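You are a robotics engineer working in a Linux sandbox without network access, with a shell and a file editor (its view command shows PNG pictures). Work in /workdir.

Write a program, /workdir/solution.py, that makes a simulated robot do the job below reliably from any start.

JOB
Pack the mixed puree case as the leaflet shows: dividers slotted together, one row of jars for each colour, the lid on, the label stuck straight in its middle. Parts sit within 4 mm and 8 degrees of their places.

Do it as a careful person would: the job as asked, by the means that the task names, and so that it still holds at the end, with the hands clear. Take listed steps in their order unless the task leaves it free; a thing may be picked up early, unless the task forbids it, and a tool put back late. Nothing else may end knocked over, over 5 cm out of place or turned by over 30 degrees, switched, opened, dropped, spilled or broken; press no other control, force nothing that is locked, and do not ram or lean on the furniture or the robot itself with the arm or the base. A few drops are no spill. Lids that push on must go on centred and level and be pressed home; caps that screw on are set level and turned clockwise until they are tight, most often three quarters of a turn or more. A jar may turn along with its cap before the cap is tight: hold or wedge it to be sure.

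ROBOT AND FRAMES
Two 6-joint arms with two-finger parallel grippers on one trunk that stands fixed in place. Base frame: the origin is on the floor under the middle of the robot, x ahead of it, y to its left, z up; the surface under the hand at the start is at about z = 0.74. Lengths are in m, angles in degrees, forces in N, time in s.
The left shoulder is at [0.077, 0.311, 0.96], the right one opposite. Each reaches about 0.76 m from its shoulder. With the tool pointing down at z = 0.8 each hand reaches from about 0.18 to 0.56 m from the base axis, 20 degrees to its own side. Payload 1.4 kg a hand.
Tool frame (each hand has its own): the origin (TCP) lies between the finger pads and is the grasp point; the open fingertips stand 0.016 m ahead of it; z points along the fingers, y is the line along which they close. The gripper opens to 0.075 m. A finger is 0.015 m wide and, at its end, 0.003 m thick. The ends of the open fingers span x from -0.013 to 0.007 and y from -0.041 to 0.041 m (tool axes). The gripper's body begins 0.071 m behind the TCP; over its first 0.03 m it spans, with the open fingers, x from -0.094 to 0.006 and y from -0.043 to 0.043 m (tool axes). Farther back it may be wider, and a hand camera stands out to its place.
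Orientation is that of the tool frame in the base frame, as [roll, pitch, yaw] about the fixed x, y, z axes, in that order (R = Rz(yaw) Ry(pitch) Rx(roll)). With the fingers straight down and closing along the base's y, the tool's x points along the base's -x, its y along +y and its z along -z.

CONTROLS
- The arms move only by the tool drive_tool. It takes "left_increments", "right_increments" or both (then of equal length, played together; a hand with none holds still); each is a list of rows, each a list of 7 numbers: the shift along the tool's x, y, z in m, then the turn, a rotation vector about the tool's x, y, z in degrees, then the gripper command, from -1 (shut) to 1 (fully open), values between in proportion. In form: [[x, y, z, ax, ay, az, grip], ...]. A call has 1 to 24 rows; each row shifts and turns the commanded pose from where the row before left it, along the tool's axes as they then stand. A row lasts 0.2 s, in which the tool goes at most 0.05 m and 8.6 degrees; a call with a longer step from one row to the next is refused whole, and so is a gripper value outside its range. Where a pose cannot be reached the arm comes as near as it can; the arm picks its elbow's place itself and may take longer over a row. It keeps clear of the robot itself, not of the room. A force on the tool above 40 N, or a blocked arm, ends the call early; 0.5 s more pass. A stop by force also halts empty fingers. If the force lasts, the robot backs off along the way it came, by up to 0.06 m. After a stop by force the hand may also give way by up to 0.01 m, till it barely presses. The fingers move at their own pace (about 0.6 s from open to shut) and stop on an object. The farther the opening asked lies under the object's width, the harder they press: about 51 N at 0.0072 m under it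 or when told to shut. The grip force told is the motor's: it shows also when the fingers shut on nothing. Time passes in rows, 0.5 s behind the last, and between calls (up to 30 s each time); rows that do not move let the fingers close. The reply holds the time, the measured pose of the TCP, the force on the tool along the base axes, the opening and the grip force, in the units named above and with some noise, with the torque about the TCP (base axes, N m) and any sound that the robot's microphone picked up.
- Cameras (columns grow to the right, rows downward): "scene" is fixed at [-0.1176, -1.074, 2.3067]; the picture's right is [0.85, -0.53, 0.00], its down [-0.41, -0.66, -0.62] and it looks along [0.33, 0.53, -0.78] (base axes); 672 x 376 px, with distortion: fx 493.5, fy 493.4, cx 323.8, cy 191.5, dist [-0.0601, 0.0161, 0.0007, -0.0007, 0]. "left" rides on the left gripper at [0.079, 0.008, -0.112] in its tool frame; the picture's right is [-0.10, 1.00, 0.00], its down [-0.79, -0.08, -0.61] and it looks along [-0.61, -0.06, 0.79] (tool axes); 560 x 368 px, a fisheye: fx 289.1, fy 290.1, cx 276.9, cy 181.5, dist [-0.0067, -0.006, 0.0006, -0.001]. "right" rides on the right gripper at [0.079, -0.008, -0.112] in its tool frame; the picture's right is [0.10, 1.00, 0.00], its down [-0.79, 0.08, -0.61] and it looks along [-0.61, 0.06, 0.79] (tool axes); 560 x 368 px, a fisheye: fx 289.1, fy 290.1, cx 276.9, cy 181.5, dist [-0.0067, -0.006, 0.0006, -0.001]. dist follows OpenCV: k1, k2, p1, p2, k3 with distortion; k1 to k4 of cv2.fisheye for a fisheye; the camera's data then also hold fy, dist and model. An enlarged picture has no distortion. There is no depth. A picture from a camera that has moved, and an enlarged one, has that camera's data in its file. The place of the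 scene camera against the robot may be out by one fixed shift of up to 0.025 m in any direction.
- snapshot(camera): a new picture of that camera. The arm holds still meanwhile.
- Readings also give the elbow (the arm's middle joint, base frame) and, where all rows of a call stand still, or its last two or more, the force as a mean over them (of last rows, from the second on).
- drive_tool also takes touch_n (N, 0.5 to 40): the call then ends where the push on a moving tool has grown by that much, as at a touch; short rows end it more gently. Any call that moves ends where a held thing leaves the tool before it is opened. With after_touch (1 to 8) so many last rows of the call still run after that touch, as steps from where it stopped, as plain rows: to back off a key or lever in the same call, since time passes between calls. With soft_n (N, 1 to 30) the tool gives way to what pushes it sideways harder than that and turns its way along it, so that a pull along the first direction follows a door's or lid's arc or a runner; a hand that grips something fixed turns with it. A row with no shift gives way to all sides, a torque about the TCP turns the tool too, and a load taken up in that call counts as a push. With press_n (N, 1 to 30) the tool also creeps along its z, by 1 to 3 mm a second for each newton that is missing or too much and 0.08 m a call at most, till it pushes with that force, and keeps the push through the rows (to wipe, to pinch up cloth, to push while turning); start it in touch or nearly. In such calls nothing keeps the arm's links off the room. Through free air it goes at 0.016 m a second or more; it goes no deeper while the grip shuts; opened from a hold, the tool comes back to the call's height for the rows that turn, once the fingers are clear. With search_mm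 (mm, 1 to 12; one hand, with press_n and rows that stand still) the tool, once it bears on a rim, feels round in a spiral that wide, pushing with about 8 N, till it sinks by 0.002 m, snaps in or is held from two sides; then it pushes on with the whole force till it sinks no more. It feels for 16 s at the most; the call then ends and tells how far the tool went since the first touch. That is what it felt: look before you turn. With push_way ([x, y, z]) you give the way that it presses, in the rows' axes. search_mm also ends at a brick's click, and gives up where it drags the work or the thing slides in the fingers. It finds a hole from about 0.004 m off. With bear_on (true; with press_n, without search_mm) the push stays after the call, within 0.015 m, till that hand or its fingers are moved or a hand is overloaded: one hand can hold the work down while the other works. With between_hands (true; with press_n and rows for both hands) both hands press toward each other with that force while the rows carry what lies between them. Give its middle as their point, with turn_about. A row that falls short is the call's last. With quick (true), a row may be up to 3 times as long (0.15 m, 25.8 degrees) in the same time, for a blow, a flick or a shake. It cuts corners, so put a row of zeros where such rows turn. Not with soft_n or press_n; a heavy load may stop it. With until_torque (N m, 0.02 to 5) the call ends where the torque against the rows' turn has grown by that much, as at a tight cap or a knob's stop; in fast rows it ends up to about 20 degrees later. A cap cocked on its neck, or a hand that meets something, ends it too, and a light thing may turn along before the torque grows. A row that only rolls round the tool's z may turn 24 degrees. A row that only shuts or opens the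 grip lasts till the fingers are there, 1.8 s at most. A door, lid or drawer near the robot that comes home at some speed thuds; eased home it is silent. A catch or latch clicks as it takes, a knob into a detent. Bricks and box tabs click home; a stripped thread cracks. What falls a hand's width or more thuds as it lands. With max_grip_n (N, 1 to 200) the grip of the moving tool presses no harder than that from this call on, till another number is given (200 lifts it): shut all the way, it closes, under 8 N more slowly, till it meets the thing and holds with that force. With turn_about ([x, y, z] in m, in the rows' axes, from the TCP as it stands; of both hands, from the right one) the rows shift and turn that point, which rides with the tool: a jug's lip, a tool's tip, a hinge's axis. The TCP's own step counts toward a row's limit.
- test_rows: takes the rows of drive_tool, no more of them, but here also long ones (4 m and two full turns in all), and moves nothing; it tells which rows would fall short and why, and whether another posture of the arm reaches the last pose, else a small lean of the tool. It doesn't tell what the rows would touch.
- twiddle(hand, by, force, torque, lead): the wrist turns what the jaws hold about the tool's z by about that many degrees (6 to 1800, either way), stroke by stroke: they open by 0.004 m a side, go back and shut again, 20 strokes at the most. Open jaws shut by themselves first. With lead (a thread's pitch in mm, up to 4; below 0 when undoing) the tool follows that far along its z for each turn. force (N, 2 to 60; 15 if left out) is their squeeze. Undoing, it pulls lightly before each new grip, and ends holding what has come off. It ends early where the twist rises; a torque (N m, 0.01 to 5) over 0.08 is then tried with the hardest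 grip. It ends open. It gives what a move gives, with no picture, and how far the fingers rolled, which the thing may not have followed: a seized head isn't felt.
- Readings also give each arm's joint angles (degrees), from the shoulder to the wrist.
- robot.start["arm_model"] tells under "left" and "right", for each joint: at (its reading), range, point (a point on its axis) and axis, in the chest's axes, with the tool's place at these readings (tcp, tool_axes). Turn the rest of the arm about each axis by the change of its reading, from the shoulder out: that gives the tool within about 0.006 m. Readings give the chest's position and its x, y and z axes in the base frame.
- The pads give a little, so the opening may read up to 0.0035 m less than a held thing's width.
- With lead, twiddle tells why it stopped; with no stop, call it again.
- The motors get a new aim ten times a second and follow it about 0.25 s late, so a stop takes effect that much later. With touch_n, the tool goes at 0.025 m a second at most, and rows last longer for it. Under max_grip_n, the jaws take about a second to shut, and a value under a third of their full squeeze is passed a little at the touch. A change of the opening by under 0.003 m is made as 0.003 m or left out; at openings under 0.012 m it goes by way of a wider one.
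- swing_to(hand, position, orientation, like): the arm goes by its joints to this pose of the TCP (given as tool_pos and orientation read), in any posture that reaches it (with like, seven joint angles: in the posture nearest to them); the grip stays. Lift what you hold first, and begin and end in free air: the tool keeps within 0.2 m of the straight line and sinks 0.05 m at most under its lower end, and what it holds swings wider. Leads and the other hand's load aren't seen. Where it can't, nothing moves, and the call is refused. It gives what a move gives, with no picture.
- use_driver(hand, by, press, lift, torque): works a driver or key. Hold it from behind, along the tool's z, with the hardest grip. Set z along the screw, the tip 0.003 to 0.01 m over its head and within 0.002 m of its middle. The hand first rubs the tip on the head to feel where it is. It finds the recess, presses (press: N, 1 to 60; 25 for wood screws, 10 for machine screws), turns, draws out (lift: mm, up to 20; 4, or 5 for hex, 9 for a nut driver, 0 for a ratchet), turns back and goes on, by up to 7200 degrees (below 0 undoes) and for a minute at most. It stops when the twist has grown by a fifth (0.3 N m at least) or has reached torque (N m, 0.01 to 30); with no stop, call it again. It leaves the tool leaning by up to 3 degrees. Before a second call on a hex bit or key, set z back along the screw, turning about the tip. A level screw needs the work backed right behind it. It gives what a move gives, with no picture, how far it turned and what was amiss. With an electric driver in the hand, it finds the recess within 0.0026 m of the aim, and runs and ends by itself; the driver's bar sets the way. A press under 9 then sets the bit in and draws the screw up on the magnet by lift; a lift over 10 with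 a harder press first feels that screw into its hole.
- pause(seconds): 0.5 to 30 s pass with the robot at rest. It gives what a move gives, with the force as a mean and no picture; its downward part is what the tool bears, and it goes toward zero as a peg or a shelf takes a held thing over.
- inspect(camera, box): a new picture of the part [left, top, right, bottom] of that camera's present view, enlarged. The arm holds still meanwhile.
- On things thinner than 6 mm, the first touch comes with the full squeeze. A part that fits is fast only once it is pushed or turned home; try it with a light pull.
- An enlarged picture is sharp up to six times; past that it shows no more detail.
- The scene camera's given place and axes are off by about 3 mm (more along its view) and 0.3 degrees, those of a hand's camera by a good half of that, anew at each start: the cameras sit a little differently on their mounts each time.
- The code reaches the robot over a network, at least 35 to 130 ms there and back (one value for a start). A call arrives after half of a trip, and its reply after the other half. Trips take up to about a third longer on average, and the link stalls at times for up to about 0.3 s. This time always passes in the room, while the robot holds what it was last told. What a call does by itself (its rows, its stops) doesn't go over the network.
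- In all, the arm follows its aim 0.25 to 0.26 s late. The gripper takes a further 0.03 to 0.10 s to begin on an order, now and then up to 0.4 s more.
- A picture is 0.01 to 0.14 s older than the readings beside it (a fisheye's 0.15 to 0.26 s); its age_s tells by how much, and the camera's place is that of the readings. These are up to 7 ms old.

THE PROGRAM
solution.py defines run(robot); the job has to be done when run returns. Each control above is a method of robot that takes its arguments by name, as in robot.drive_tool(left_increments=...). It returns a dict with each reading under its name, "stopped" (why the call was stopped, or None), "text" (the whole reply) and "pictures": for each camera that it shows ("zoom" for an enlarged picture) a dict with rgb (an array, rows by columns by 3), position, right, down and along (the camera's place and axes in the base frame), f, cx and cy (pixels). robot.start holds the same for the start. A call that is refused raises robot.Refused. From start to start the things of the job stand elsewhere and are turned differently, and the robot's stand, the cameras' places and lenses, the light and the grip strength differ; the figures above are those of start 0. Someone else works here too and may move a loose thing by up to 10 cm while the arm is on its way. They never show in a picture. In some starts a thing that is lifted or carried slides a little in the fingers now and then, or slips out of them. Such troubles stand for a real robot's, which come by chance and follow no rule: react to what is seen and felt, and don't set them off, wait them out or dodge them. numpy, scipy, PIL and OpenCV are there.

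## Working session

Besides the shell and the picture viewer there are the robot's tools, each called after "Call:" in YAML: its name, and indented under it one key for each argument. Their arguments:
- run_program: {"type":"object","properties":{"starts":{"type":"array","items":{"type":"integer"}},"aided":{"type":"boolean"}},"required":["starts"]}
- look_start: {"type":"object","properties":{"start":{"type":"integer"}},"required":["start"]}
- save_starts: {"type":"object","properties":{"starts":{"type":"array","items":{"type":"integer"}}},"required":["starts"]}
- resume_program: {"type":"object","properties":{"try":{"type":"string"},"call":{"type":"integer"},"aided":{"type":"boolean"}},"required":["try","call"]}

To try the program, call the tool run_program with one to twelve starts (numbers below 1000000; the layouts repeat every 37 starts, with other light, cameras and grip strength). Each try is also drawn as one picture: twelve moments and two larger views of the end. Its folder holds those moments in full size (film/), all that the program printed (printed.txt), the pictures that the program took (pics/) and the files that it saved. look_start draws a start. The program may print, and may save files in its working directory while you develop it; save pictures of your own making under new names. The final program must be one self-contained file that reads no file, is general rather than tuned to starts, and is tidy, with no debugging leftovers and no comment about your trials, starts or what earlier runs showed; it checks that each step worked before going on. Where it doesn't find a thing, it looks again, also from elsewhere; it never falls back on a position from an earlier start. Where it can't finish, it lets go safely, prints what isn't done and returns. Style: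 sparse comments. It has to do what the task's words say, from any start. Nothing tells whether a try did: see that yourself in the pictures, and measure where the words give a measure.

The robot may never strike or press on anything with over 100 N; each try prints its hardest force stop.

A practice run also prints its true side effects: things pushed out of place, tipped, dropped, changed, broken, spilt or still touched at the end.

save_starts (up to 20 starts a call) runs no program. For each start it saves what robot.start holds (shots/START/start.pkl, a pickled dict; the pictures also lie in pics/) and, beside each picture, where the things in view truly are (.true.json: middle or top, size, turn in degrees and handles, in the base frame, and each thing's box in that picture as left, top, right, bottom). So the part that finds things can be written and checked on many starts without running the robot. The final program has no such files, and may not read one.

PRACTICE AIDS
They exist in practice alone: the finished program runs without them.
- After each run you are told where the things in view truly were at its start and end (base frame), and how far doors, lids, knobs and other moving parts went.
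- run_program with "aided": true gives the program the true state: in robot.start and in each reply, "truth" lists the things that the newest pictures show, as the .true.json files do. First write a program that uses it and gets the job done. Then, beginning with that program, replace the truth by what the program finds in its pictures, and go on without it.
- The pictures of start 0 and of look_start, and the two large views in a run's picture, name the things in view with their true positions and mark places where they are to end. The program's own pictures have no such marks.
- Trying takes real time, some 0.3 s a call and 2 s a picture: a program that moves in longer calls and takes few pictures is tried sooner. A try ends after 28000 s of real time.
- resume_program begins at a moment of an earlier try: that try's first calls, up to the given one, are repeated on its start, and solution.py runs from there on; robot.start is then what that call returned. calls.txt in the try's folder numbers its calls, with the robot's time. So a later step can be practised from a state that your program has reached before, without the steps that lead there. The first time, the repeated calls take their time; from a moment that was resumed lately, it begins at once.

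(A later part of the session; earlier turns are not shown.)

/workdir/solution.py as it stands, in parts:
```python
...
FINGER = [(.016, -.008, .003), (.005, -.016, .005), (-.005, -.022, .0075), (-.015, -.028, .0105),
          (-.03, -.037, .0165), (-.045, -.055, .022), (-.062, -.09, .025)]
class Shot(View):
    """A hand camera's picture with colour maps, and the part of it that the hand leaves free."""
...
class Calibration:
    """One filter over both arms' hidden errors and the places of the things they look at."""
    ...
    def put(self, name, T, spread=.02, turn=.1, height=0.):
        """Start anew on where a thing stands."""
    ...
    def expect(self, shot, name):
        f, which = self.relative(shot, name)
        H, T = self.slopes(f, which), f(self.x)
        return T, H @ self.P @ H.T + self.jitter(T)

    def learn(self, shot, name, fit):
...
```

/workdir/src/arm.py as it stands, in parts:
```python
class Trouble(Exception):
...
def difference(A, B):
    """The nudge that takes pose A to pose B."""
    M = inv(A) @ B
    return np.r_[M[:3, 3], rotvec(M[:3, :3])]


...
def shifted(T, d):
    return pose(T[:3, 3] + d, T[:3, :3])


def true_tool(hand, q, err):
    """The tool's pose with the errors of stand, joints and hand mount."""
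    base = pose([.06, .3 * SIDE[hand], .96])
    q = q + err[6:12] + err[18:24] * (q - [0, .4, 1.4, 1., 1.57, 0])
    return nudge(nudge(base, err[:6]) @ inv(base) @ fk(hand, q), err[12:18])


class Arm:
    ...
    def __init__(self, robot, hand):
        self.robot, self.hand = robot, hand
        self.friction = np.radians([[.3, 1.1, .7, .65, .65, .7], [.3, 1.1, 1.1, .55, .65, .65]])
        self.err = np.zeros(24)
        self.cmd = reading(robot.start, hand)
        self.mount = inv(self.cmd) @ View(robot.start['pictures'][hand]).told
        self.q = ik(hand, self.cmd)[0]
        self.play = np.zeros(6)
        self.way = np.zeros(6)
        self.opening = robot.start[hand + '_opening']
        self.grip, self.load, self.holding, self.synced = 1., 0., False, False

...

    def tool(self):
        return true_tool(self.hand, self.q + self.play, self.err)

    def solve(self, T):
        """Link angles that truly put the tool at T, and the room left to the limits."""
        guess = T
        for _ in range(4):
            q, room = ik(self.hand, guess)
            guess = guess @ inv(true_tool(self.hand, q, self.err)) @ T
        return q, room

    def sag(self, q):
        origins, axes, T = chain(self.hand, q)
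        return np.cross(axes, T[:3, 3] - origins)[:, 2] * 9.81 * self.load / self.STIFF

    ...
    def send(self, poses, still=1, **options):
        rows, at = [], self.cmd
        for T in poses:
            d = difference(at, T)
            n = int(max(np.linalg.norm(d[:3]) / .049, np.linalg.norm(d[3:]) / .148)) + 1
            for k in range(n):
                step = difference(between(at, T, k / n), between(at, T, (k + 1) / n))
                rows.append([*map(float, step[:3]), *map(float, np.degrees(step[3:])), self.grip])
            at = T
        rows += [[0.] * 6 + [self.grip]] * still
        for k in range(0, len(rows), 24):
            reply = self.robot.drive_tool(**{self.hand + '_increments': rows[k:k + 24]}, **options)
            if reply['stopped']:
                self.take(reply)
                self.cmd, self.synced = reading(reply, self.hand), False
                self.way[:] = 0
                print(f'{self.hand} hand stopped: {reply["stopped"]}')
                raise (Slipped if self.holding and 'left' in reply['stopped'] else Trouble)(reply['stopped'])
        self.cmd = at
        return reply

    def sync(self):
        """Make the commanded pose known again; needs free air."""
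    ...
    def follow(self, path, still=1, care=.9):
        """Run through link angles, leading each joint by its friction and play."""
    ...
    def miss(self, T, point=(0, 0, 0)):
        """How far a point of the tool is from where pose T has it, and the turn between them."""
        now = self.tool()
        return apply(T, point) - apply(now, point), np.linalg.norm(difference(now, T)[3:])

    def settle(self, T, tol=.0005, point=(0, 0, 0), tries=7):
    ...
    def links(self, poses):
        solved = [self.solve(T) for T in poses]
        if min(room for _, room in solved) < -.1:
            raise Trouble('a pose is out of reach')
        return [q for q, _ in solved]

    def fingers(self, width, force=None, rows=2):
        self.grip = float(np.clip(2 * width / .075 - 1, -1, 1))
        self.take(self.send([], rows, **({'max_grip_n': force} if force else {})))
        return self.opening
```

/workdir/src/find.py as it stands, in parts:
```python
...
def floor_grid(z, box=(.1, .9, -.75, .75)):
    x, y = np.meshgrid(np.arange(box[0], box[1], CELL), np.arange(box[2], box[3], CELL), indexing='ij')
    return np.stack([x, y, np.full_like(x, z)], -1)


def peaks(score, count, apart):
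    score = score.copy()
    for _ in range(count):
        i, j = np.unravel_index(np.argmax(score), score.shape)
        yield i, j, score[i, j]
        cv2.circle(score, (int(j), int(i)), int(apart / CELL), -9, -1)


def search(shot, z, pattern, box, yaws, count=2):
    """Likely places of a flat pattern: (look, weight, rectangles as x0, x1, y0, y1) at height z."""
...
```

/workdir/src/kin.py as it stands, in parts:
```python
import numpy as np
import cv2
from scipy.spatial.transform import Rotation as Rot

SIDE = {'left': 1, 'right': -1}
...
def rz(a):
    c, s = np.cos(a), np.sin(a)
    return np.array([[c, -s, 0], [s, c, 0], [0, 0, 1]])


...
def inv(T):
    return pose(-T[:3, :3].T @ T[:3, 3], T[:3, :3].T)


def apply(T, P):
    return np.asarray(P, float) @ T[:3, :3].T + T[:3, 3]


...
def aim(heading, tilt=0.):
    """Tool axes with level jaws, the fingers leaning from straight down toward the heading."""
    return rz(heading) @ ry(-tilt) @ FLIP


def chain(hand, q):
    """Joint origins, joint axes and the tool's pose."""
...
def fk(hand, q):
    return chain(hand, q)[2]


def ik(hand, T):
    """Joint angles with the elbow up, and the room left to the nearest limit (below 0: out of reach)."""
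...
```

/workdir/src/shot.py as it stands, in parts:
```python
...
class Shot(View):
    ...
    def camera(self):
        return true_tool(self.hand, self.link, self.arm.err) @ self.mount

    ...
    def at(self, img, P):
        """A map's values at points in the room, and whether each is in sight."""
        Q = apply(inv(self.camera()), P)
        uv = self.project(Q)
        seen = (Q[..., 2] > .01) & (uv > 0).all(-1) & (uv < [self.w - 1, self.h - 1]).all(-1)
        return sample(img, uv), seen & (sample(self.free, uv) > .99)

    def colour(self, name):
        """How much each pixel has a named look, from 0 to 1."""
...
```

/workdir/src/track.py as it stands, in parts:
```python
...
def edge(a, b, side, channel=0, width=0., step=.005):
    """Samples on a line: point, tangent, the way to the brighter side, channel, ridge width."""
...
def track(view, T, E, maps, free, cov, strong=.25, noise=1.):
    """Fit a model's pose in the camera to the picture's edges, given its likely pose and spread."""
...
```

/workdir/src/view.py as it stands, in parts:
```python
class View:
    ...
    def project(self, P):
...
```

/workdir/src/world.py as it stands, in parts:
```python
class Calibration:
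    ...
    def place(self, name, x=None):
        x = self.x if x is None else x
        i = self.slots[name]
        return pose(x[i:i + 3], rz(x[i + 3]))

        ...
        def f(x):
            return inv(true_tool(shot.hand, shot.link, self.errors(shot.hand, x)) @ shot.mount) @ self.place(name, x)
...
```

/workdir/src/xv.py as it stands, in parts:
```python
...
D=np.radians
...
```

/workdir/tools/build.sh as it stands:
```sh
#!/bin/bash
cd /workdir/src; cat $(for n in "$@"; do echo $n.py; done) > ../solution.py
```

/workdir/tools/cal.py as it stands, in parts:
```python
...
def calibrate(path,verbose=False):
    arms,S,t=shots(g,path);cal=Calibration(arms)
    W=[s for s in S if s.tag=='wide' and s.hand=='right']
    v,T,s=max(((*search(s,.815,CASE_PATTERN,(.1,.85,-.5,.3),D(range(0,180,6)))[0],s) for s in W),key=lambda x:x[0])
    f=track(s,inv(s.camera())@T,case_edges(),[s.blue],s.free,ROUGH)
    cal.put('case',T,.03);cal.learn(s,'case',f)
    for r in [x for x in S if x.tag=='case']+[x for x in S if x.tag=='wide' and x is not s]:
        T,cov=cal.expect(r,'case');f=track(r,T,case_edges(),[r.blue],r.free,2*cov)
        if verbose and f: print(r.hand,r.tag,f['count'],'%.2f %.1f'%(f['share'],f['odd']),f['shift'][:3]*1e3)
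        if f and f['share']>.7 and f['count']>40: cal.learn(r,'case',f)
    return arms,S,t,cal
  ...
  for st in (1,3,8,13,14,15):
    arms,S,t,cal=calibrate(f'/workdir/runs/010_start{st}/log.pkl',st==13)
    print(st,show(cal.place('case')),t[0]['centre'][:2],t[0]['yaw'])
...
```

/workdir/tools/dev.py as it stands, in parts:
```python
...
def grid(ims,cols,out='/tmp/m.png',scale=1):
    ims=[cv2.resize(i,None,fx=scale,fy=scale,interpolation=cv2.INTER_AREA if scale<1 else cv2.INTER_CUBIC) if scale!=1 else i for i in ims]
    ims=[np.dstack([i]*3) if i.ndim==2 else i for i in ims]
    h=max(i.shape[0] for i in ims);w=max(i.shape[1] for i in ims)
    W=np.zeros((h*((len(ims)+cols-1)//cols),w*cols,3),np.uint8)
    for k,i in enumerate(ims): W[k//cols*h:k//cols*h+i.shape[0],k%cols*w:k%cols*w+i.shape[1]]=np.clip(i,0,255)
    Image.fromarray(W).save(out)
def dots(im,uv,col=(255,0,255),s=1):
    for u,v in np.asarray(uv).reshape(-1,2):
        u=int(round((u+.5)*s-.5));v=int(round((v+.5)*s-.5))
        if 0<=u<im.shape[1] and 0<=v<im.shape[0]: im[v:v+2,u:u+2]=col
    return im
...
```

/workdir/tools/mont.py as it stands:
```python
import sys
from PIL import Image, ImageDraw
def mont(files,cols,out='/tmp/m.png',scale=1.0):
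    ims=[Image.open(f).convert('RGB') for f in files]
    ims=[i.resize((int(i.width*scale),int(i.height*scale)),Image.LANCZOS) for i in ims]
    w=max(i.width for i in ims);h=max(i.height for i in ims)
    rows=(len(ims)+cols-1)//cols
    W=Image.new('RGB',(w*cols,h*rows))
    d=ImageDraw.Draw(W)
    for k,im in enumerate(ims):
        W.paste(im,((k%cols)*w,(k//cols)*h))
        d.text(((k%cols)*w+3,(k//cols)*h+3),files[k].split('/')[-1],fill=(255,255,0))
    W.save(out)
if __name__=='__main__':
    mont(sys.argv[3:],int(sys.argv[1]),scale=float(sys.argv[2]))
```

```bash
cd /workdir
python3 tools/mont.py 3 0.8 runs/004_start18/pics/{038,045,049}_zoom.png runs/005_start7/pics/{018,024,025}_zoom.png
```

```text
(no output)
```

View /tmp/m.png

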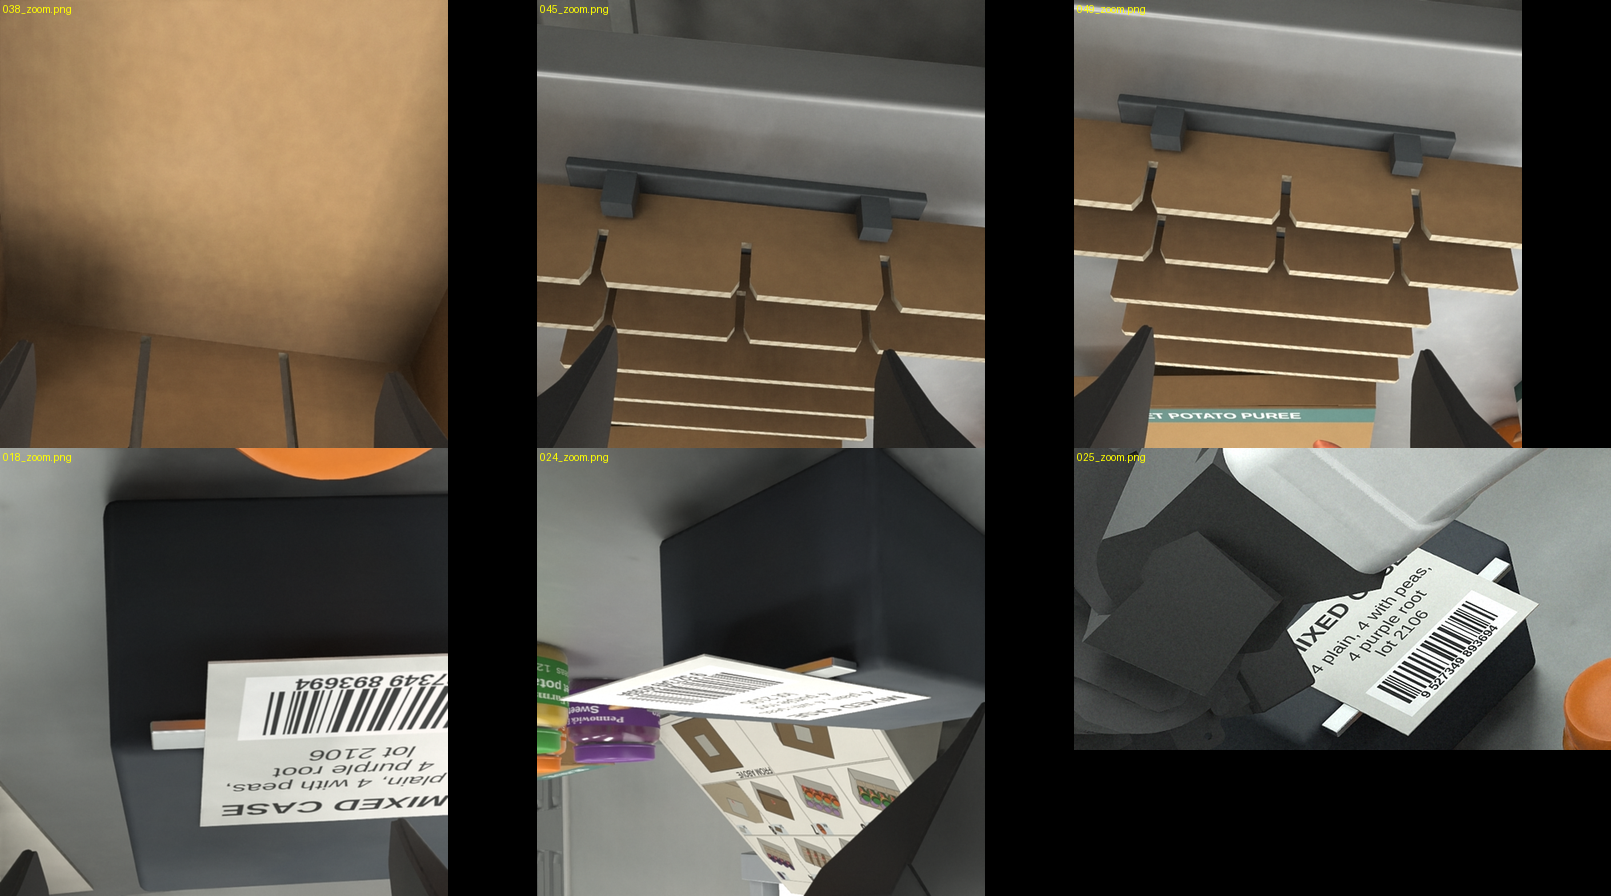

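```bash
cd /workdir && cat > src/models.py <<'EOF'


def block(x0, x1, y0, y1, z0, z1):
    return np.array([[x0 + x1, y0 + y1, z0 + z1], [x1 - x0, y1 - y0, z1 - z0]]) / 2


def mix(shot, weights):
    return shot.rgb @ np.float32(weights)


class Thing:
    """A thing's edges for the cameras and its solids for the hands, in its own frame."""
    z, strong, noise, enough, weight = TABLE, .25, 1., 30, 0.
    solids, pose, done = (), None, False

    def maps(self, shot):
        return [shot.blue]


class Case(Thing):
    name, pattern, level, yaws = 'case', CASE_PATTERN, .815, range(0, 180, 5)
    A, B, H, FLOOR, PITCH = .1125, .084, .075, .004, .057
    solids = [block(-.1205, .1205, -.088, .088, 0, FLOOR), block(-.1205, .1205, B, .088, 0, H),
              block(-.1205, .1205, -.088, -B, 0, H), block(A, .1205, -.088, .088, 0, H), block(-.1205, -A, -.088, .088, 0, H)]

    def edges(self, eye):
        a, b, h = self.A, self.B, self.H
        E = [edge([-a + .004, s * b, h], [a - .004, s * b, h], [0, s, 0]) for s in (1, -1)]
        E += [edge([s * a, y0, h], [s * a, y1, h], [s, 0, 0]) for s in (1, -1)
              for y0, y1 in ((-b + .003, -.035), (-.021, .021), (.035, b - .003))]
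        return np.concatenate(E)


class Strip(Thing):
    """The origin is the middle of the top edge."""
    enough, weight = 12, .01

    def __init__(self, index):
        self.index, self.long = index, index < 2
        self.name = f'{"long" if self.long else "short"} strip {index + 1 - 2 * (not self.long)}'
        self.a, self.h = (.115, .048) if self.long else (.0825, .05)
        self.in_rack = pose([0, RACK[index][0], .008 + self.h])
        self.solids = [block(-self.a, self.a, -.0015, .0015, -self.h, 0)]

    def top(self):
        cuts = [-.111, -.064, -.05, -.007, .007, .05, .064, .111] if self.long else [-.079, .079]
        return np.concatenate([edge([x0, 0, 0], [x1, 0, 0], [0, 1, 0], 0, .003) for x0, x1 in zip(cuts[::2], cuts[1::2])])

    def ends(self, eye, depth):
        E = []
        for s in (1, -1):
            y = np.sign(eye[1]) * (.0015 if s * eye[0] < self.a else -.0015)
            E.append(edge([s * self.a, y, -.004], [s * self.a, y, -depth], [-s, 0, 0], 1, step=.003))
        return np.concatenate(E)

    def edges(self, eye):
        return np.r_[self.top(), self.ends(eye, .03)]

    def maps(self, shot):
        return [shot.blue, 1.5 * mix(shot, [1, 0, -1])]


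def moved(E, T):
    return np.c_[apply(T, E[:, :3]), E[:, 3:6] @ T[:3, :3].T, E[:, 6:9] @ T[:3, :3].T, E[:, 9:]]


class Rack(Thing):
    name, pattern, level, yaws = 'rack', RACK_PATTERN, .797, range(-140, -40, 3)
    solids = [block(-.078, .078, -.078, .078, 0, .008), block(-.058, .058, -.073, .073, 0, .026)]
    enough, maps = 15, Strip.maps

    def __init__(self, strips):
        self.strips = list(strips)

    def edges(self, eye):
        return np.concatenate([moved(s.edges(apply(inv(s.in_rack), eye)), s.in_rack) for s in self.strips])


class Jar(Thing):
    PROFILE = [(.068, 0), (.068, .021), (.0665, .022), (.055, .022), (.046, .0255), (.008, .0255), (0, .019), (0, 0)]
    MIX = {'purple': [.5, -1, .5], 'green': [0, .8, -.8], 'orange': [.7, -.35, -.35]}
    strong, noise, enough, weight = .15, 1.5, 16, .17

    def __init__(self, colour, index):
        self.colour, self.name = colour, f'{colour} jar {index + 1}'

    def edges(self, eye):
        t = np.linspace(0, 2 * np.pi, 48, endpoint=False)
        out, round_ = np.c_[np.cos(t), np.sin(t), 0 * t], np.c_[-np.sin(t), np.cos(t), 0 * t]
        E = [np.c_[r * out + [0, 0, z], round_, -out, np.zeros((48, 2))] for z, r in self.PROFILE[1:-1]]
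        for z0, z1, r in ((.056, .066, .022), (.01, .044, .0255)):
            for s in (1, -1):
                a = np.arctan2(eye[1], eye[0]) + s * np.arccos(min(1, r / np.hypot(*eye[:2])))
                n = np.array([np.cos(a), np.sin(a), 0])
                E.append(edge(r * n + [0, 0, z0], r * n + [0, 0, z1], -n, step=.003))
        E = np.concatenate(E)
        ray = [0, 0, .04] - eye
        across = np.linalg.svd(ray[None])[2][1:]
        flat = (E[:, :3] - eye) @ across.T / ((E[:, :3] - eye) @ ray)[:, None] * (ray @ ray)
        hull = ConvexHull(flat).equations
        gap = flat @ hull[:, :2].T + hull[:, 2]
        normal = hull[np.argmax(gap, 1), :2] @ across
        tangent = E[:, 3:6] @ across.T @ across
        along = abs((normal * tangent).sum(1)) < .25 * np.linalg.norm(tangent, axis=1)
        E[:, 6:9] = -normal
        return E[(gap.max(1) > -.00008) & along]

    def maps(self, shot):
        return [mix(shot, self.MIX[self.colour])]


class Lid(Thing):
    """The origin is the middle of the top face."""
    name, pattern, level, yaws = 'lid', LID_PATTERN, .7965, range(0, 180, 5)
    A, B, BAND, H = .125, .0927, .0705, .028
    z, strong, weight = .7965, .1, .05
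    solids = [block(-A, A, -B, B, -H, 0)]

    def edges(self, eye):
        a, b, c, h = self.A, self.B, self.BAND, self.H
        E = []
        for s in (1, -1):
            E += [edge([-a + .004, s * y, 0], [a - .004, s * y, 0], [0, side, 0], step=.007) for y, side in ((c, -s), (b, s))]
            E += [edge([s * a, t * (c + .003), 0], [s * a, t * (b - .003), 0], [s, 0, 0]) for t in (1, -1)]
            if s * eye[1] > b + .04:
                E.append(edge([-a + .004, s * b, -h], [a - .004, s * b, -h], [0, 0, 1], step=.01))
            if s * eye[0] > a + .04:
                E.append(edge([s * a, -b + .004, -h], [s * a, b - .004, -h], [0, 0, 1], step=.01))
            elif s * eye[0] < a - .01:
                E.append(edge([s * a, -c + .004, 0], [s * a, c - .004, 0], [-s, 0, 0]))
        return np.concatenate(E)

    def maps(self, shot):
        return [mix(shot, [1, -1, 0])]


def fit_thing(shot, thing, T, cov):
    """Track a thing from its likely pose in the camera; None where the picture doesn't bear it out."""
    fit = track(shot, T, thing.edges(inv(T)[:3, 3]), thing.maps(shot), shot.free, cov, thing.strong, thing.noise)
    return fit if fit and fit['count'] >= thing.enough else None


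def find_jars(shots, colour, count=6):
    """Places where the pictures agree on a cap of that colour, with the share of agreement."""
    top = floor_grid(TABLE + .068)
    r = np.hypot(*np.mgrid[-11:12, -11:12]) * CELL
    disc, ring = [(m / m.sum()).astype(np.float32) for m in (r < .0185, (r > .026) & (r < .032))]
    total, weight, views = 0, 1e-6, 0
    for shot in shots:
        cap, seen = shot.at(shot.colour(colour), top)
        eye = shot.camera()[:3, 3]
        slant = (eye[2] - top[..., 2]) / np.linalg.norm(top - eye, axis=-1)
        w = (cv2.filter2D(seen.astype(np.float32), -1, disc) > .97) * (slant > .42) * slant ** 2
        body, below = shot.at(shot.colour('tinted'), top - [0, 0, .045])
        score = cv2.filter2D(cap, -1, disc) - .3 * cv2.filter2D(cap * seen, -1, ring) - .5 * (1 - body) * below
        total, weight, views = total + w * score, weight + w, views + (w > 0)
    score = (total / (weight + .05)).astype(np.float32)
    return [(v, top[i, j, :2], views[i, j]) for i, j, v in peaks(score, count, .045)]
EOF
sed -i 's/^from scipy.spatial.transform/from scipy.spatial import ConvexHull\nfrom scipy.spatial.transform/' src/kin.py
sed -i 's/case_edges()/Case().edges(None)/g' tools/cal.py
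cat > tools/t_jar.py <<'EOF'
from cal import *
ims=[]
for st in (1,3,8,13,14,15):
    arms,S,t,cal=calibrate(f'/workdir/runs/010_start{st}/log.pkl')
    G=cal.place('case')@inv(pose(t[0]['centre'][:2]+[.74],rz(D(t[0]['yaw']))))
    if G[0,0]<0: G=cal.place('case')@inv(pose(t[0]['centre'][:2]+[.74],rz(D(t[0]['yaw']+180))))
    J=apply(G,[x['centre'] for x in t[6:]])[:,:2];t0=time.time()
    for c in ('purple','green','orange'):
        F=find_jars(S,c)
        print(st,c,' '.join('%.2f/%d(%d)'%(v,n,min(99,1e3*np.linalg.norm(J-p,axis=1).min())) for v,p,n in F))
        if st==3:
          for v,p,n in F[:2]:
            s=min((s for s in S if s.at(s.free,[[*p,.78]])[1][0]),key=lambda s:np.linalg.norm(s.camera()[:3,3]-[*p,.78]))
            jar=Jar(c,0);T=inv(s.camera())@pose([*p,.74]);f=fit_thing(s,jar,T,np.diag([.003,.003,.002,.01,.01,.01])**2)
            if not f: continue
            E=jar.edges(inv(T)[:3,3]);uv=s.project(apply(f['T'],E[:,:3]));c0=np.maximum(uv.mean(0).astype(int)-50,0)
            im=cv2.resize(s.raw[c0[1]:c0[1]+100,c0[0]:c0[0]+100],None,fx=4,fy=4,interpolation=cv2.INTER_CUBIC)
            dots(im,uv[f['good']]-c0,(255,255,255),4);dots(im,uv[~f['good']]-c0,(255,0,0),4);ims.append(im);print('    ',f['count'],f['share'],f['shift'][:3]*1e3)
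    print(time.time()-t0)
grid(ims,3)
EOF
cd tools && python3 t_jar.py
```

```text
1 purple 0.93/4(1) 0.89/2(2) 0.88/5(99) 0.84/2(99) 0.25/3(77) 0.24/2(99)
1 green 0.94/5(2) 0.93/3(3) 0.93/2(4) 0.91/7(3) 0.70/2(99) 0.16/1(99)
1 orange 0.88/7(1) 0.87/2(4) 0.87/4(1) 0.86/3(2) 0.65/8(99) 0.61/10(99)
2.7447755336761475
3 purple 0.89/3(5) 0.88/3(84) 0.88/5(99) 0.86/4(2) 0.16/2(39) 0.12/4(99)
     49 0.6049382716049383 [ 3.561 -0.429  0.228]
     23 0.46 [ 2.117  0.106 -0.388]
3 green 0.93/3(8) 0.92/4(4) 0.92/9(4) 0.90/10(2) 0.66/1(99) 0.21/1(99)
     79 0.9634146341463414 [ 5.264  0.721 -0.037]
     68 0.9066666666666666 [ 1.27  -0.456 -0.404]
3 orange 0.87/6(2) 0.81/7(1) 0.81/2(4) 0.78/3(13) 0.62/3(99) 0.61/5(99)
     74 0.891566265060241 [ 0.769 -1.093  1.83 ]
     37 1.0 [-0.781  1.468  1.211]
2.6849217414855957
8 purple 0.91/3(97) 0.90/9(99) 0.88/3(6) 0.87/1(6) 0.09/3(27) 0.08/3(51)
8 green 0.95/6(3) 0.94/2(3) 0.92/2(9) 0.84/4(16) 0.58/1(99) 0.33/2(99)
8 orange 0.85/4(4) 0.80/4(8) 0.78/7(3) 0.72/3(3) 0.61/4(99) 0.61/4(99)
2.5663154125213623
13 purple 0.91/6(99) 0.85/5(4) 0.83/6(99) 0.79/1(5) 0.30/1(50) 0.26/5(27)
13 green 0.93/4(8) 0.92/4(7) 0.90/3(6) 0.80/2(18) 0.59/2(99) 0.44/1(99)
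13 orange 0.83/1(4) 0.76/3(10) 0.76/6(0) 0.66/4(12) 0.63/7(99) 0.58/4(99)
2.5251412391662598
14 purple 0.90/3(99) 0.89/4(85) 0.89/3(2) 0.88/3(1) 0.47/1(30) 0.27/2(99)
14 green 0.94/6(1) 0.94/4(1) 0.93/1(6) 0.90/8(0) 0.64/1(99) 0.30/1(99)
14 orange 0.90/1(7) 0.85/3(2) 0.84/6(1) 0.82/4(0) 0.63/4(99) 0.58/8(99)
2.6459522247314453
15 purple 0.89/6(1) 0.88/9(85) 0.87/6(99) 0.84/1(3) 0.52/1(47) 0.36/2(75)
15 green 0.93/3(1) 0.93/7(4) 0.92/3(2) 0.80/8(7) 0.68/1(99) 0.34/1(99)
15 orange 0.80/4(2) 0.78/4(1) 0.75/4(13) 0.64/4(99) 0.62/6(99) 0.58/8(3)
2.5840237140655518
```

View /tmp/m.png

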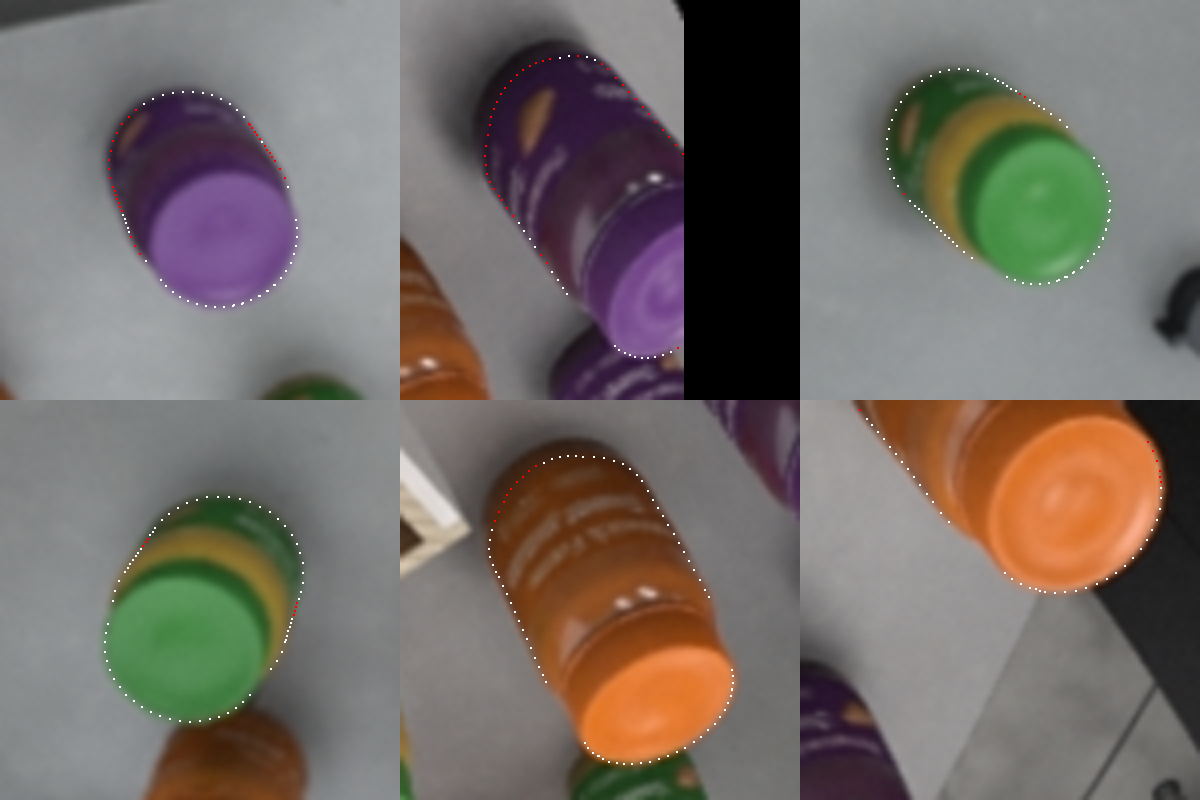

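```bash
cd /workdir && python3 - <<'EOF'
s=open('src/models.py').read()
s=s.replace("""(.046, .0255), (.008, .0255), (0, .019), (0, 0)]
    MIX = {'purple': [.5, -1, .5], 'green': [0, .8, -.8], 'orange': [.7, -.35, -.35]}""","""(.046, .0255), (.004, .0255), (0, .022), (0, 0)]
    MIX = {'purple': [[.2, -.9, .2], [.5, 0, .5]], 'green': [[-.1, .5, -.8], [0, 1, 0]], 'orange': [[.5, -.2, -.6], [.8, 0, 0]]}""")
s=s.replace("""        return E[(gap.max(1) > -.00008) & along]

    def maps(self, shot):
        return [mix(shot, self.MIX[self.colour])]
""","""        cap = np.c_[.0213 * out + [0, 0, .0677], round_, -out, np.ones(48), np.zeros(48)]
        return np.r_[E[(gap.max(1) > -.00008) & along], cap[out @ -ray > .4 * np.hypot(*ray[:2])]]

    def maps(self, shot):
        return [mix(shot, weights) for weights in self.MIX[self.colour]]
""")
s=s.replace("(.01, .044, .0255)","(.006, .044, .0255)")
s=s.replace("    strong, noise, enough, weight = .15, 1.5, 16, .17\n","    strong, noise, enough, weight = .15, 1.5, 16, .17\n    solids = [block(-.02, .02, -.02, .02, 0, .068)]\n")
s=s.replace('''def fit_thing(''','''class Label(Thing):
    """The origin is the label's middle; y points to the top of its text."""
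    name, pattern, level, yaws = 'label', LABEL_PATTERN, .815, range(-180, 0, 6)
    A, B = .0375, .0375
    z, enough = .815, 20
    solids = [block(-.055, .055, -.012, .07, -.075, 0), block(-A, A, -B, B, -.002, 0)]

    def edges(self, eye):
        a, b = self.A, self.B
        return np.concatenate([e for s in (1, -1) for e in (
            edge([-a + .002, s * b, 0], [a - .002, s * b, 0], [0, -s, 0], step=.003),
            edge([s * a, -b + .002, 0], [s * a, b - .002, 0], [-s, 0, 0], step=.003))])


def fit_thing(''')
open('src/models.py','w').write(s)
EOF
cat > src/room.py <<'EOF'


@lru_cache(None)
def hand_balls(hand, millimetres):
    """Spheres (x, y, z, radius) that cover the hand at an opening, in the tool's frame."""
    levels, backs, thicks = np.array(FINGER[::-1]).T
    balls = []
    for z in (.016, .012, .007, .002, -.003, -.009, -.016, -.024, -.033, -.043, -.053, -.063):
        back, thick = np.interp(z, levels, backs), np.interp(z, levels, thicks)
        for s in np.linspace(0, 1, 3 + int(-back / .012)):
            balls += [[.006 + s * (back - .006), side * (millimetres / 2000 + y), z, 0]
                      for side in (1, -1) for y in (0, thick * (1 - .4 * s))]
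    balls += [[x, y, z, .008] for x in np.linspace(-.086, -.002, 7) for y in np.linspace(-.038, .038, 7) for z in (-.077, -.095)]
    balls += [[x, .008 * SIDE[hand], z, r] for x, z, r in ((.079, -.112, .016), (.088, -.124, .018), (.06, -.13, .014),
                                                          (.04, -.135, .014), (.02, -.135, .014))]
    return np.array(balls + [[-.044, 0, -.125, .04], [-.044, 0, -.166, .04]])


def outline_balls(solids):
    """Points on the edges of some blocks."""
    points = []
    for centre, half in solids:
        for axis in range(3):
            line = np.linspace(-1, 1, int(half[axis] / .006) + 2)
            points += [centre + half * np.roll([s, u, v], axis) for s in line for u in (1, -1) for v in (1, -1)]
    return np.c_[points, np.zeros(len(points))]


def carry(T, balls):
    return np.c_[apply(T, balls[:, :3]), balls[:, 3]]


def arm_balls(hand, q):
    origins = chain(hand, q)[0]
    points = [a + s * (b - a) for a, b, n in ((origins[2], origins[3], 6), (origins[3], origins[4], 2))
              for s in np.linspace(0, 1, n)]
    return np.c_[points, np.full(len(points), .042)]


class Room:
    """What stands around a hand: blocks, jars and the other arm."""

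    def __init__(self, blocks, jars, balls):
        self.turns = np.array([T[:3, :3] for T, _ in blocks])
        self.centres = np.array([apply(T, solid[0]) for T, solid in blocks])
        self.halves = np.array([solid[1] for _, solid in blocks])
        self.jars, self.balls = np.reshape(jars, (-1, 3)), balls

    def gap(self, balls, floor=TABLE):
        P, r = balls[:, :3], balls[:, 3]
        gaps = [(P[:, 2] - r).min() - floor]
        d = abs((P - self.centres[:, None]) @ self.turns) - self.halves[:, None]
        gaps.append((np.linalg.norm(np.maximum(d, 0), axis=2) + np.minimum(d.max(2), 0) - r).min())
        low = P[:, 2] - r < .87
        if len(self.jars) and low.any():
            d = P[low] - self.jars[:, None]
            for radius, height in ((.0255, .052), (.022, .068)):
                out, up = np.hypot(d[..., 0], d[..., 1]) - radius, d[..., 2] - height
                gaps.append((np.hypot(np.maximum(out, 0), np.maximum(up, 0)) + np.minimum(np.maximum(out, up), 0) - r[low]).min())
        if len(self.balls):
            gaps.append((cdist(P[::3], self.balls[:, :3]) - r[::3, None] - self.balls[:, 3]).min() - .025)
        return min(gaps)
EOF
sed -i 's/^import numpy as np/from functools import lru_cache\n\nimport numpy as np/; s/^from scipy.spatial.transform/from scipy.spatial.distance import cdist\nfrom scipy.spatial.transform/' src/kin.py
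cat > src/bench.py <<'EOF'


D = np.radians
ROUGH = np.diag([.007, .007, .01, .04, .04, .05]) ** 2
WIDE = [(.28, .45, 1., 8, 8), (.44, .32, .99, 5, 10), (.28, .14, 1., -12, 8)]
MORE = [(.42, .46, .98, -45, 15), (.42, .12, .98, 35, 15), (.54, .3, .98, -15, 22), (.36, .3, 1., 50, 12), (.36, .3, 1., -50, 12)]


def yaw_of(T):
    return np.arctan2(T[1, 0], T[0, 0])


def radial(hand, P):
    return np.arctan2(P[1] - .3 * SIDE[hand], P[0] - .06)


def raised(T, by):
    return shifted(T, [0, 0, by])


class Bench:
    """Knows where things are, and moves the arms among them."""

    def __init__(self, robot):
        self.robot = robot
        self.arms = {hand: Arm(robot, hand) for hand in SIDE}
        self.left, self.right = self.arms['left'], self.arms['right']
        self.cal = Calibration(self.arms)
        self.strips = [Strip(i) for i in range(5)]
        self.case, self.rack, self.lid, self.label = Case(), Rack(self.strips), Lid(), Label()
        self.jars, self.standing, self.packed, self.walls = [], [], {}, []

    def where(self, thing):
        if thing in self.packed:
            return self.where(self.case) @ self.packed[thing]
        if thing in self.rack.strips:
            return self.where(self.rack) @ thing.in_rack
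        return self.cal.place(thing.name)

    def stand(self, thing, T, spread=.008):
        self.cal.put(thing.name, pose([*T[:2, 3], thing.z], T[:3, :3]), spread, height=thing.lift)
        if thing not in self.standing:
            self.standing.append(thing)

    def other(self, arm):
        return self.left if arm is self.right else self.right

    def room(self, arm, skip=(), alone=False):
        things = self.standing + list(self.packed) + (self.rack.strips if self.rack in self.standing else [])
        things = [(t, self.where(t)) for t in things if t not in skip]
        blocks = [(T, s) for t, T in things if not isinstance(t, Jar) for s in t.solids] + self.walls
        blocks.append((pose(), block(-.3, .09, -.2, .2, 0, 1.6)))
        other = self.other(arm)
        balls = [] if alone else np.r_[self.balls(other, other.link())[::4], arm_balls(other.hand, other.link())]
        return Room(blocks, [T[:3, 3] for t, T in things if isinstance(t, Jar)], balls)

    def balls(self, arm, q):
        own = hand_balls(arm.hand, round(arm.opening * 1000))
        if arm.held:
            own = np.r_[own, carry(arm.in_hand, outline_balls(arm.held.solids))]
        return np.r_[carry(true_tool(arm.hand, q, arm.err), own), arm_balls(arm.hand, q)]

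    def fits(self, arm, room, T, opening, margin):
        return room.gap(carry(T, hand_balls(arm.hand, round(opening * 1000)))) > margin

    def travel(self, arm, T):
        """Go to a pose by the joints, round whatever is in the way."""
        if not arm.synced:
            arm.sync()
        (b, space), a, A = arm.solve(T), arm.link(), arm.tool()
        if space < -.05:
            raise Trouble('a pose is out of reach')
        room = self.room(arm)
        need = min(.02, room.gap(self.balls(arm, a)) - .002, room.gap(self.balls(arm, b)) - .002)
        yaw = (a[0] + b[0]) / 2
        hub = pose([.06 + .34 * np.cos(yaw), .3 * SIDE[arm.hand] + .34 * np.sin(yaw), .98], aim(yaw, .4))
        best = None
        for vias in ([], [raised(A, .04), raised(T, .04)], [hub], [raised(A, .04), hub, raised(T, .04)],
                     [raised(A, .08), hub, raised(T, .08)]):
            stops = [a] + [q for q, space in map(arm.solve, vias) if space > 0] + [b]
            path = []
            for p, q in zip(stops, stops[1:]):
                far = np.linalg.norm(fk(arm.hand, q)[:3, 3] - fk(arm.hand, p)[:3, 3])
                n = int(max(abs(q - p).max() / .09, far / .03)) + 2
                s = np.arange(1, n + 1) / n
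                path += [p + (q - p) * k for k in .5 * s + .5 * s * s * (3 - 2 * s)]
            gap = min(room.gap(self.balls(arm, q)) for q in path)
            if best is None or gap > best[0]:
                best = gap, path
            if gap >= need:
                break
        if best[0] < min(need, .004) - .002:
            raise Trouble('there is no free way for the arm')
        arm.follow(best[1], still=2)

    def post(self, arm, x, y, z, heading, tilt):
        side = SIDE[arm.hand]
        return pose([x, y * side, z], aim(D(heading) * side, D(tilt)))

    def park(self, arm):
        T = self.post(arm, *WIDE[0])
        if np.linalg.norm(arm.tool()[:3, 3] - T[:3, 3]) > .03:
            self.travel(arm, T)

    def picture(self, arm):
        reply = self.robot.snapshot(camera=arm.hand)
        return Shot(reply['pictures'][arm.hand], arm)

    def viewpoint(self, arm, P, dist, turn, lean):
        """A free pose that shows a point from about that distance, side and slant."""
        room = self.room(arm)
        options = sorted((abs(dl) / 20 + abs(k * turn) / 40 + abs(dd) / .06, dl, k, dd) for dl in range(-15, 40, 5)
                         for k in (0, .25, .5, .75, 1) for dd in (0, -.04, .04, .08, .14, .2))
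        for _, dl, k, dd in options:
            h, l = radial(arm.hand, P) + D(turn * (1 - k)), D(lean + dl)
            R = aim(h, l - D(22))
            eye = P - (dist + dd) * np.array([np.sin(l) * np.cos(h), np.sin(l) * np.sin(h), -np.cos(l)])
            T = pose(eye - R @ arm.mount[:3, 3], R)
            q, space = ik(arm.hand, T)
            if space > .08 and min(T[2, 3], eye[2] - .01) > .855 and room.gap(self.balls(arm, q)) > .025:
                return T
        raise Trouble('there is nowhere to look from')

    def look(self, arm, P, dist=.24, turn=0, lean=30):
        self.travel(arm, self.viewpoint(arm, np.asarray(P), dist, turn, lean))
        return self.picture(arm)

    def check(self, shot, thing, share=.6):
        """Whether the picture shows a standing thing where it should be; refines all that is known."""
        T, cov = self.cal.expect(shot, thing.name)
        fit = fit_thing(shot, thing, T, 2 * cov)
        ok = bool(fit) and fit['share'] > share and fit['odd'] < 5
        LOG('check', shot.hand, thing.name, fit)
        if ok:
            self.cal.learn(shot, thing.name, fit)
        return ok

    def spot(self, thing, shots, box=(.1, .95, -.8, .7), share=.7):
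        """Find a thing anew in some pictures."""
        found = [(v, T, shot) for shot in shots for v, T in search(shot, thing.level, thing.pattern, box, D(thing.yaws))]
        for value, T, shot in sorted(found, key=lambda f: -f[0])[:4]:
            T = pose([*T[:2, 3], thing.z], T[:3, :3])
            fit = fit_thing(shot, thing, inv(shot.camera()) @ T, ROUGH) if value > thing.likely else None
            LOG('spot', shot.hand, thing.name, fit, value, T)
            if fit and fit['share'] > share:
                self.stand(thing, T, .03)
                self.cal.learn(shot, thing.name, fit)
                return True
        return False

    def seek(self, arm, thing, shots=(), **options):
        """Find a thing in the given pictures, else from other places."""
        if self.spot(thing, shots, **options):
            return
        for view in WIDE + MORE:
            self.travel(arm, self.post(arm, *view))
            if self.spot(thing, [self.picture(arm)], **options):
                return
        raise Trouble(f'the {thing.name} is not to be seen')

    def tour(self, arm, views):
        shots = []
        for view in views:
            self.travel(arm, self.post(arm, *view))
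            shots.append(self.picture(arm))
        return shots

    def circle(self, arm, thing, views):
        shots = []
        for turn, lean, dist in views:
            shots.append(self.look(arm, [*self.where(thing)[:2, 3], thing.level], dist, turn, lean))
            if not self.check(shots[-1], thing):
                self.seek(arm, thing, shots[-1:])
        return shots

    def count_jars(self, shots):
        """List the jars that stand on the table."""
        self.standing = [t for t in self.standing if not isinstance(t, Jar)]
        for colour in Jar.MIX:
            free = [jar for jar in self.jars if jar.colour == colour and jar not in self.packed]
            for value, p, _ in find_jars(shots, colour, 10):
                covered = any((abs(apply(inv(self.where(t)), [*p, 0])[:2]) < [.125, .095]).all()
                              for t in (self.lid, self.case) if t in self.standing)
                if free and value > .45 and not covered:
                    self.stand(free[0], pose([*p, TABLE]))
                    near = sorted(shots, key=lambda s: np.linalg.norm(s.camera()[:2, 3] - p))
                    if sum(self.check(shot, free[0], .65) for shot in near):
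                        free.pop(0)
                    else:
                        self.standing.remove(free[0])
        return all(jar in self.standing or jar in self.packed for jar in self.jars)

    def survey(self):
        left, right = self.left, self.right
        self.jars = [Jar(colour, i) for colour in Jar.MIX for i in range(4)]
        seen_left = self.tour(left, WIDE[:1])
        wide = self.tour(right, WIDE)
        self.seek(right, self.case, wide)
        close = self.circle(right, self.case, [(0, 28, .26), (55, 28, .24), (-50, 28, .24), (0, 48, .22), (15, 20, .19)])
        for shot in wide:
            self.check(shot, self.case)
        self.seek(right, self.rack, wide)
        close += self.circle(right, self.rack, [(0, 30, .22)])
        self.seek(right, self.lid, wide + close[-1:])
        self.park(right)
        seen_left += self.tour(left, WIDE[1:])
        seen_left += self.circle(left, self.case, [(0, 45, .28), (-40, 45, .28), (35, 35, .26)])
        for shot in seen_left[:3]:
            self.check(shot, self.case)
        seen_left += self.tour(left, MORE[:2])
        shots = wide + close + seen_left
        if not self.count_jars(shots):
            shots += self.tour(left, MORE[2:])
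            self.count_jars(shots)
        self.shots = shots
EOF
python3 - <<'EOF'
s=open('/workdir/src/models.py').read()
s=s.replace("    solids, pose, done = (), None, False\n","    lift, likely = 0., .3\n")
s=s.replace("    z, strong, weight = .7965, .1, .05\n","    z, lift, strong, weight = .7965, .001, .1, .05\n")
open('/workdir/src/models.py','w').write(s)
s=open('/workdir/src/arm.py').read()
s=s.replace("self.grip, self.load, self.holding, self.synced = 1., 0., False, False","self.grip, self.synced = 1., False\n        self.held, self.in_hand = None, None")
s=s.replace("* 9.81 * self.load /","* 9.81 * (self.held.weight if self.held else 0) /").replace("self.holding and","self.held and")
s=s.replace("    def tool(self):\n        return true_tool(self.hand, self.q + self.play, self.err)","    def link(self):\n        return self.q + self.play\n\n    def tool(self):\n        return true_tool(self.hand, self.link(), self.err)")
open('/workdir/src/arm.py','w').write(s)
EOF
cat > src/dbg.py <<'EOF'


import pickle, traceback
np.set_printoptions(precision=1, suppress=True, linewidth=200)
SHOTS = []
def LOG(*a):
    out = []
    for x in a:
        if isinstance(x, dict): out.append('n%d/%d odd%.1f d%s %s' % (x['count'], x['seen'].sum(), x['odd'], x['shift'][:3] * 1e3, np.degrees(x['shift'][3:])))
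        elif isinstance(x, np.ndarray) and x.shape == (4, 4): out.append('(%.4f %.4f %.4f|%s)' % (*x[:3, 3], Rot.from_matrix(x[:3, :3]).as_euler('xyz', degrees=True)))
        elif isinstance(x, (float, np.floating)): out.append('%.4g' % x)
        else: out.append(str(x))
    if a[0] == 'check' and a[3] is None: return
    with open('log.txt', 'a') as f: f.write('#%d ' % len(SHOTS) + ' '.join(out) + '\n')
_pic = Bench.picture
def _picture(self, arm):
    s = _pic(self, arm)
    SHOTS.append(dict(tag='', hand=arm.hand, pic=s.pic, opening=arm.opening, link=s.link, mount=arm.mount, err=arm.err.copy(),
                      held={h: (a.held.name, a.tool() @ a.in_hand) for h, a in self.arms.items() if a.held},
                      things={t.name: self.where(t) for t in self.standing + list(self.packed)}))
    return s
Bench.picture = _picture
_init = Shot.__init__
def _shot(self, pic, arm):
    _init(self, pic, arm); self.pic = pic
Shot.__init__ = _shot
_run = run
def run(robot):
    try: _run(robot)
    except Exception: LOG(traceback.format_exc()); print(traceback.format_exc()[-600:])
    pickle.dump(dict(log=SHOTS, truth=robot.start.get('truth')), open('log.pkl', 'wb'))
EOF
cat > src/x1.py <<'EOF'


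class Job(Bench):
    def seat(self, strip):
        c = self.case
        if strip.long:
            return pose([0, (strip.index - .5) * c.PITCH, c.FLOOR + strip.h])
        return pose([(strip.index - 3) * c.PITCH, 0, c.FLOOR + strip.h], rz(np.pi / 2))

    def plan_strip(self, strip):
        arm = self.right
        room = self.room(arm, [strip], alone=True)
        start, end = self.where(strip), self.where(self.case) @ self.seat(strip)
        options = []
        for tilt in range(0, 61, 5):
            for back in (0, .0285, .057, .085) if strip.long else (0, .057):
                G = pose([-back, 0, -.017], aim(0, D(tilt))) @ pose([.001, 0, -.016])
                picks, puts = [[(min(ik(arm.hand, raised(T @ F @ G, z))[1] for z in (0, .085)), F) for F in (pose(), pose(R=rz(np.pi)))]
                               for T in (start, end)]
                (a, A), (b, B) = max(picks, key=lambda x: x[0]), max(puts, key=lambda x: x[0])
                if min(a, b) > .04:
                    options.append((abs(tilt - 13) / 15 + back / .04 + .1 / a + .1 / b, A @ G, B @ inv(A)))
        for _, G, F in sorted(options, key=lambda o: o[0]):
            if self.fits(arm, room, start @ G, .02, .003) and self.fits(arm, room, end @ F @ G, .012, .003):
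                return G, self.seat(strip) @ F
        raise Trouble('no reach')

    def do_strip(self, strip):
        arm = self.right
        G, seat = self.plan_strip(strip)
        LOG('plan', strip.name, G, seat)
        arm.fingers(.075)
        shot = self.look(arm, self.where(strip)[:3, 3], .2, 0, 28)
        self.check(shot, self.rack, .4)
        arm.fingers(.02)
        T = self.where(strip) @ G
        self.travel(arm, raised(T, .035))
        self.picture(arm)
        arm.line(T, .008)
        LOG('at grip', arm.miss(T)[0] * 1e3)
        arm.settle(T, .0012)
        LOG('width', arm.fingers(0, 40, 4))
        arm.held, arm.in_hand = strip, inv(arm.tool()) @ self.where(strip)
        LOG('in hand', difference(inv(G), arm.in_hand) * 1e3)
        self.rack.strips.remove(strip)
        self.picture(arm)
        arm.line(raised(arm.tool(), .09), .012)
        self.picture(arm)
        goal = lambda z: raised(self.where(self.case) @ seat, z) @ inv(arm.in_hand)
        self.travel(arm, goal(.09))
        self.check(self.picture(arm), self.case)
        P = self.where(self.case)[:3, 3] + [0, 0, .09]
        self.check(self.look(self.left, P, .3, -20, 55), self.case, .4)
        z = .075 if strip.long else .074
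        arm.line(goal(z), .005)
        LOG('hover', arm.miss(goal(z))[0] * 1e3, arm.settle(goal(z), .0008), arm.miss(goal(z))[0] * 1e3)
        self.picture(arm), self.picture(self.left)
        for z in (.064, .052, .04, .02, .001):
            arm.line(goal(z), .005)
            LOG('down', z, arm.miss(goal(z))[0] * 1e3)
            if z in (.064, .04):
                self.picture(arm), self.picture(self.left)
            if arm.miss(goal(z))[0][2] < -.008:
                break
        arm.fingers(.014)
        arm.held = None
        self.packed[strip] = seat
        arm.line(raised(arm.tool(), .07), .012)
        self.picture(self.left)


def run(robot):
    job = Job(robot)
    job.survey()
    for t in job.standing:
        LOG(t.name, job.where(t))
    job.park(job.left)
    for strip in job.strips:
        job.do_strip(strip)
    job.right.fingers(.075)
    job.look(job.right, job.where(job.case)[:3, 3] + [0, 0, .05], .22, 0, 20)
EOF
cat > tools/mock.py <<'EOF'
"replay-free smoke test: a robot that follows perfectly and shows the nearest logged picture is not needed; only syntax"
import sys;exec(open('/workdir/solution.py').read());print('ok')
EOF
tools/build.sh kin view track shot arm world find models room bench x1 dbg && python3 tools/mock.py
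```

```text
ok
```

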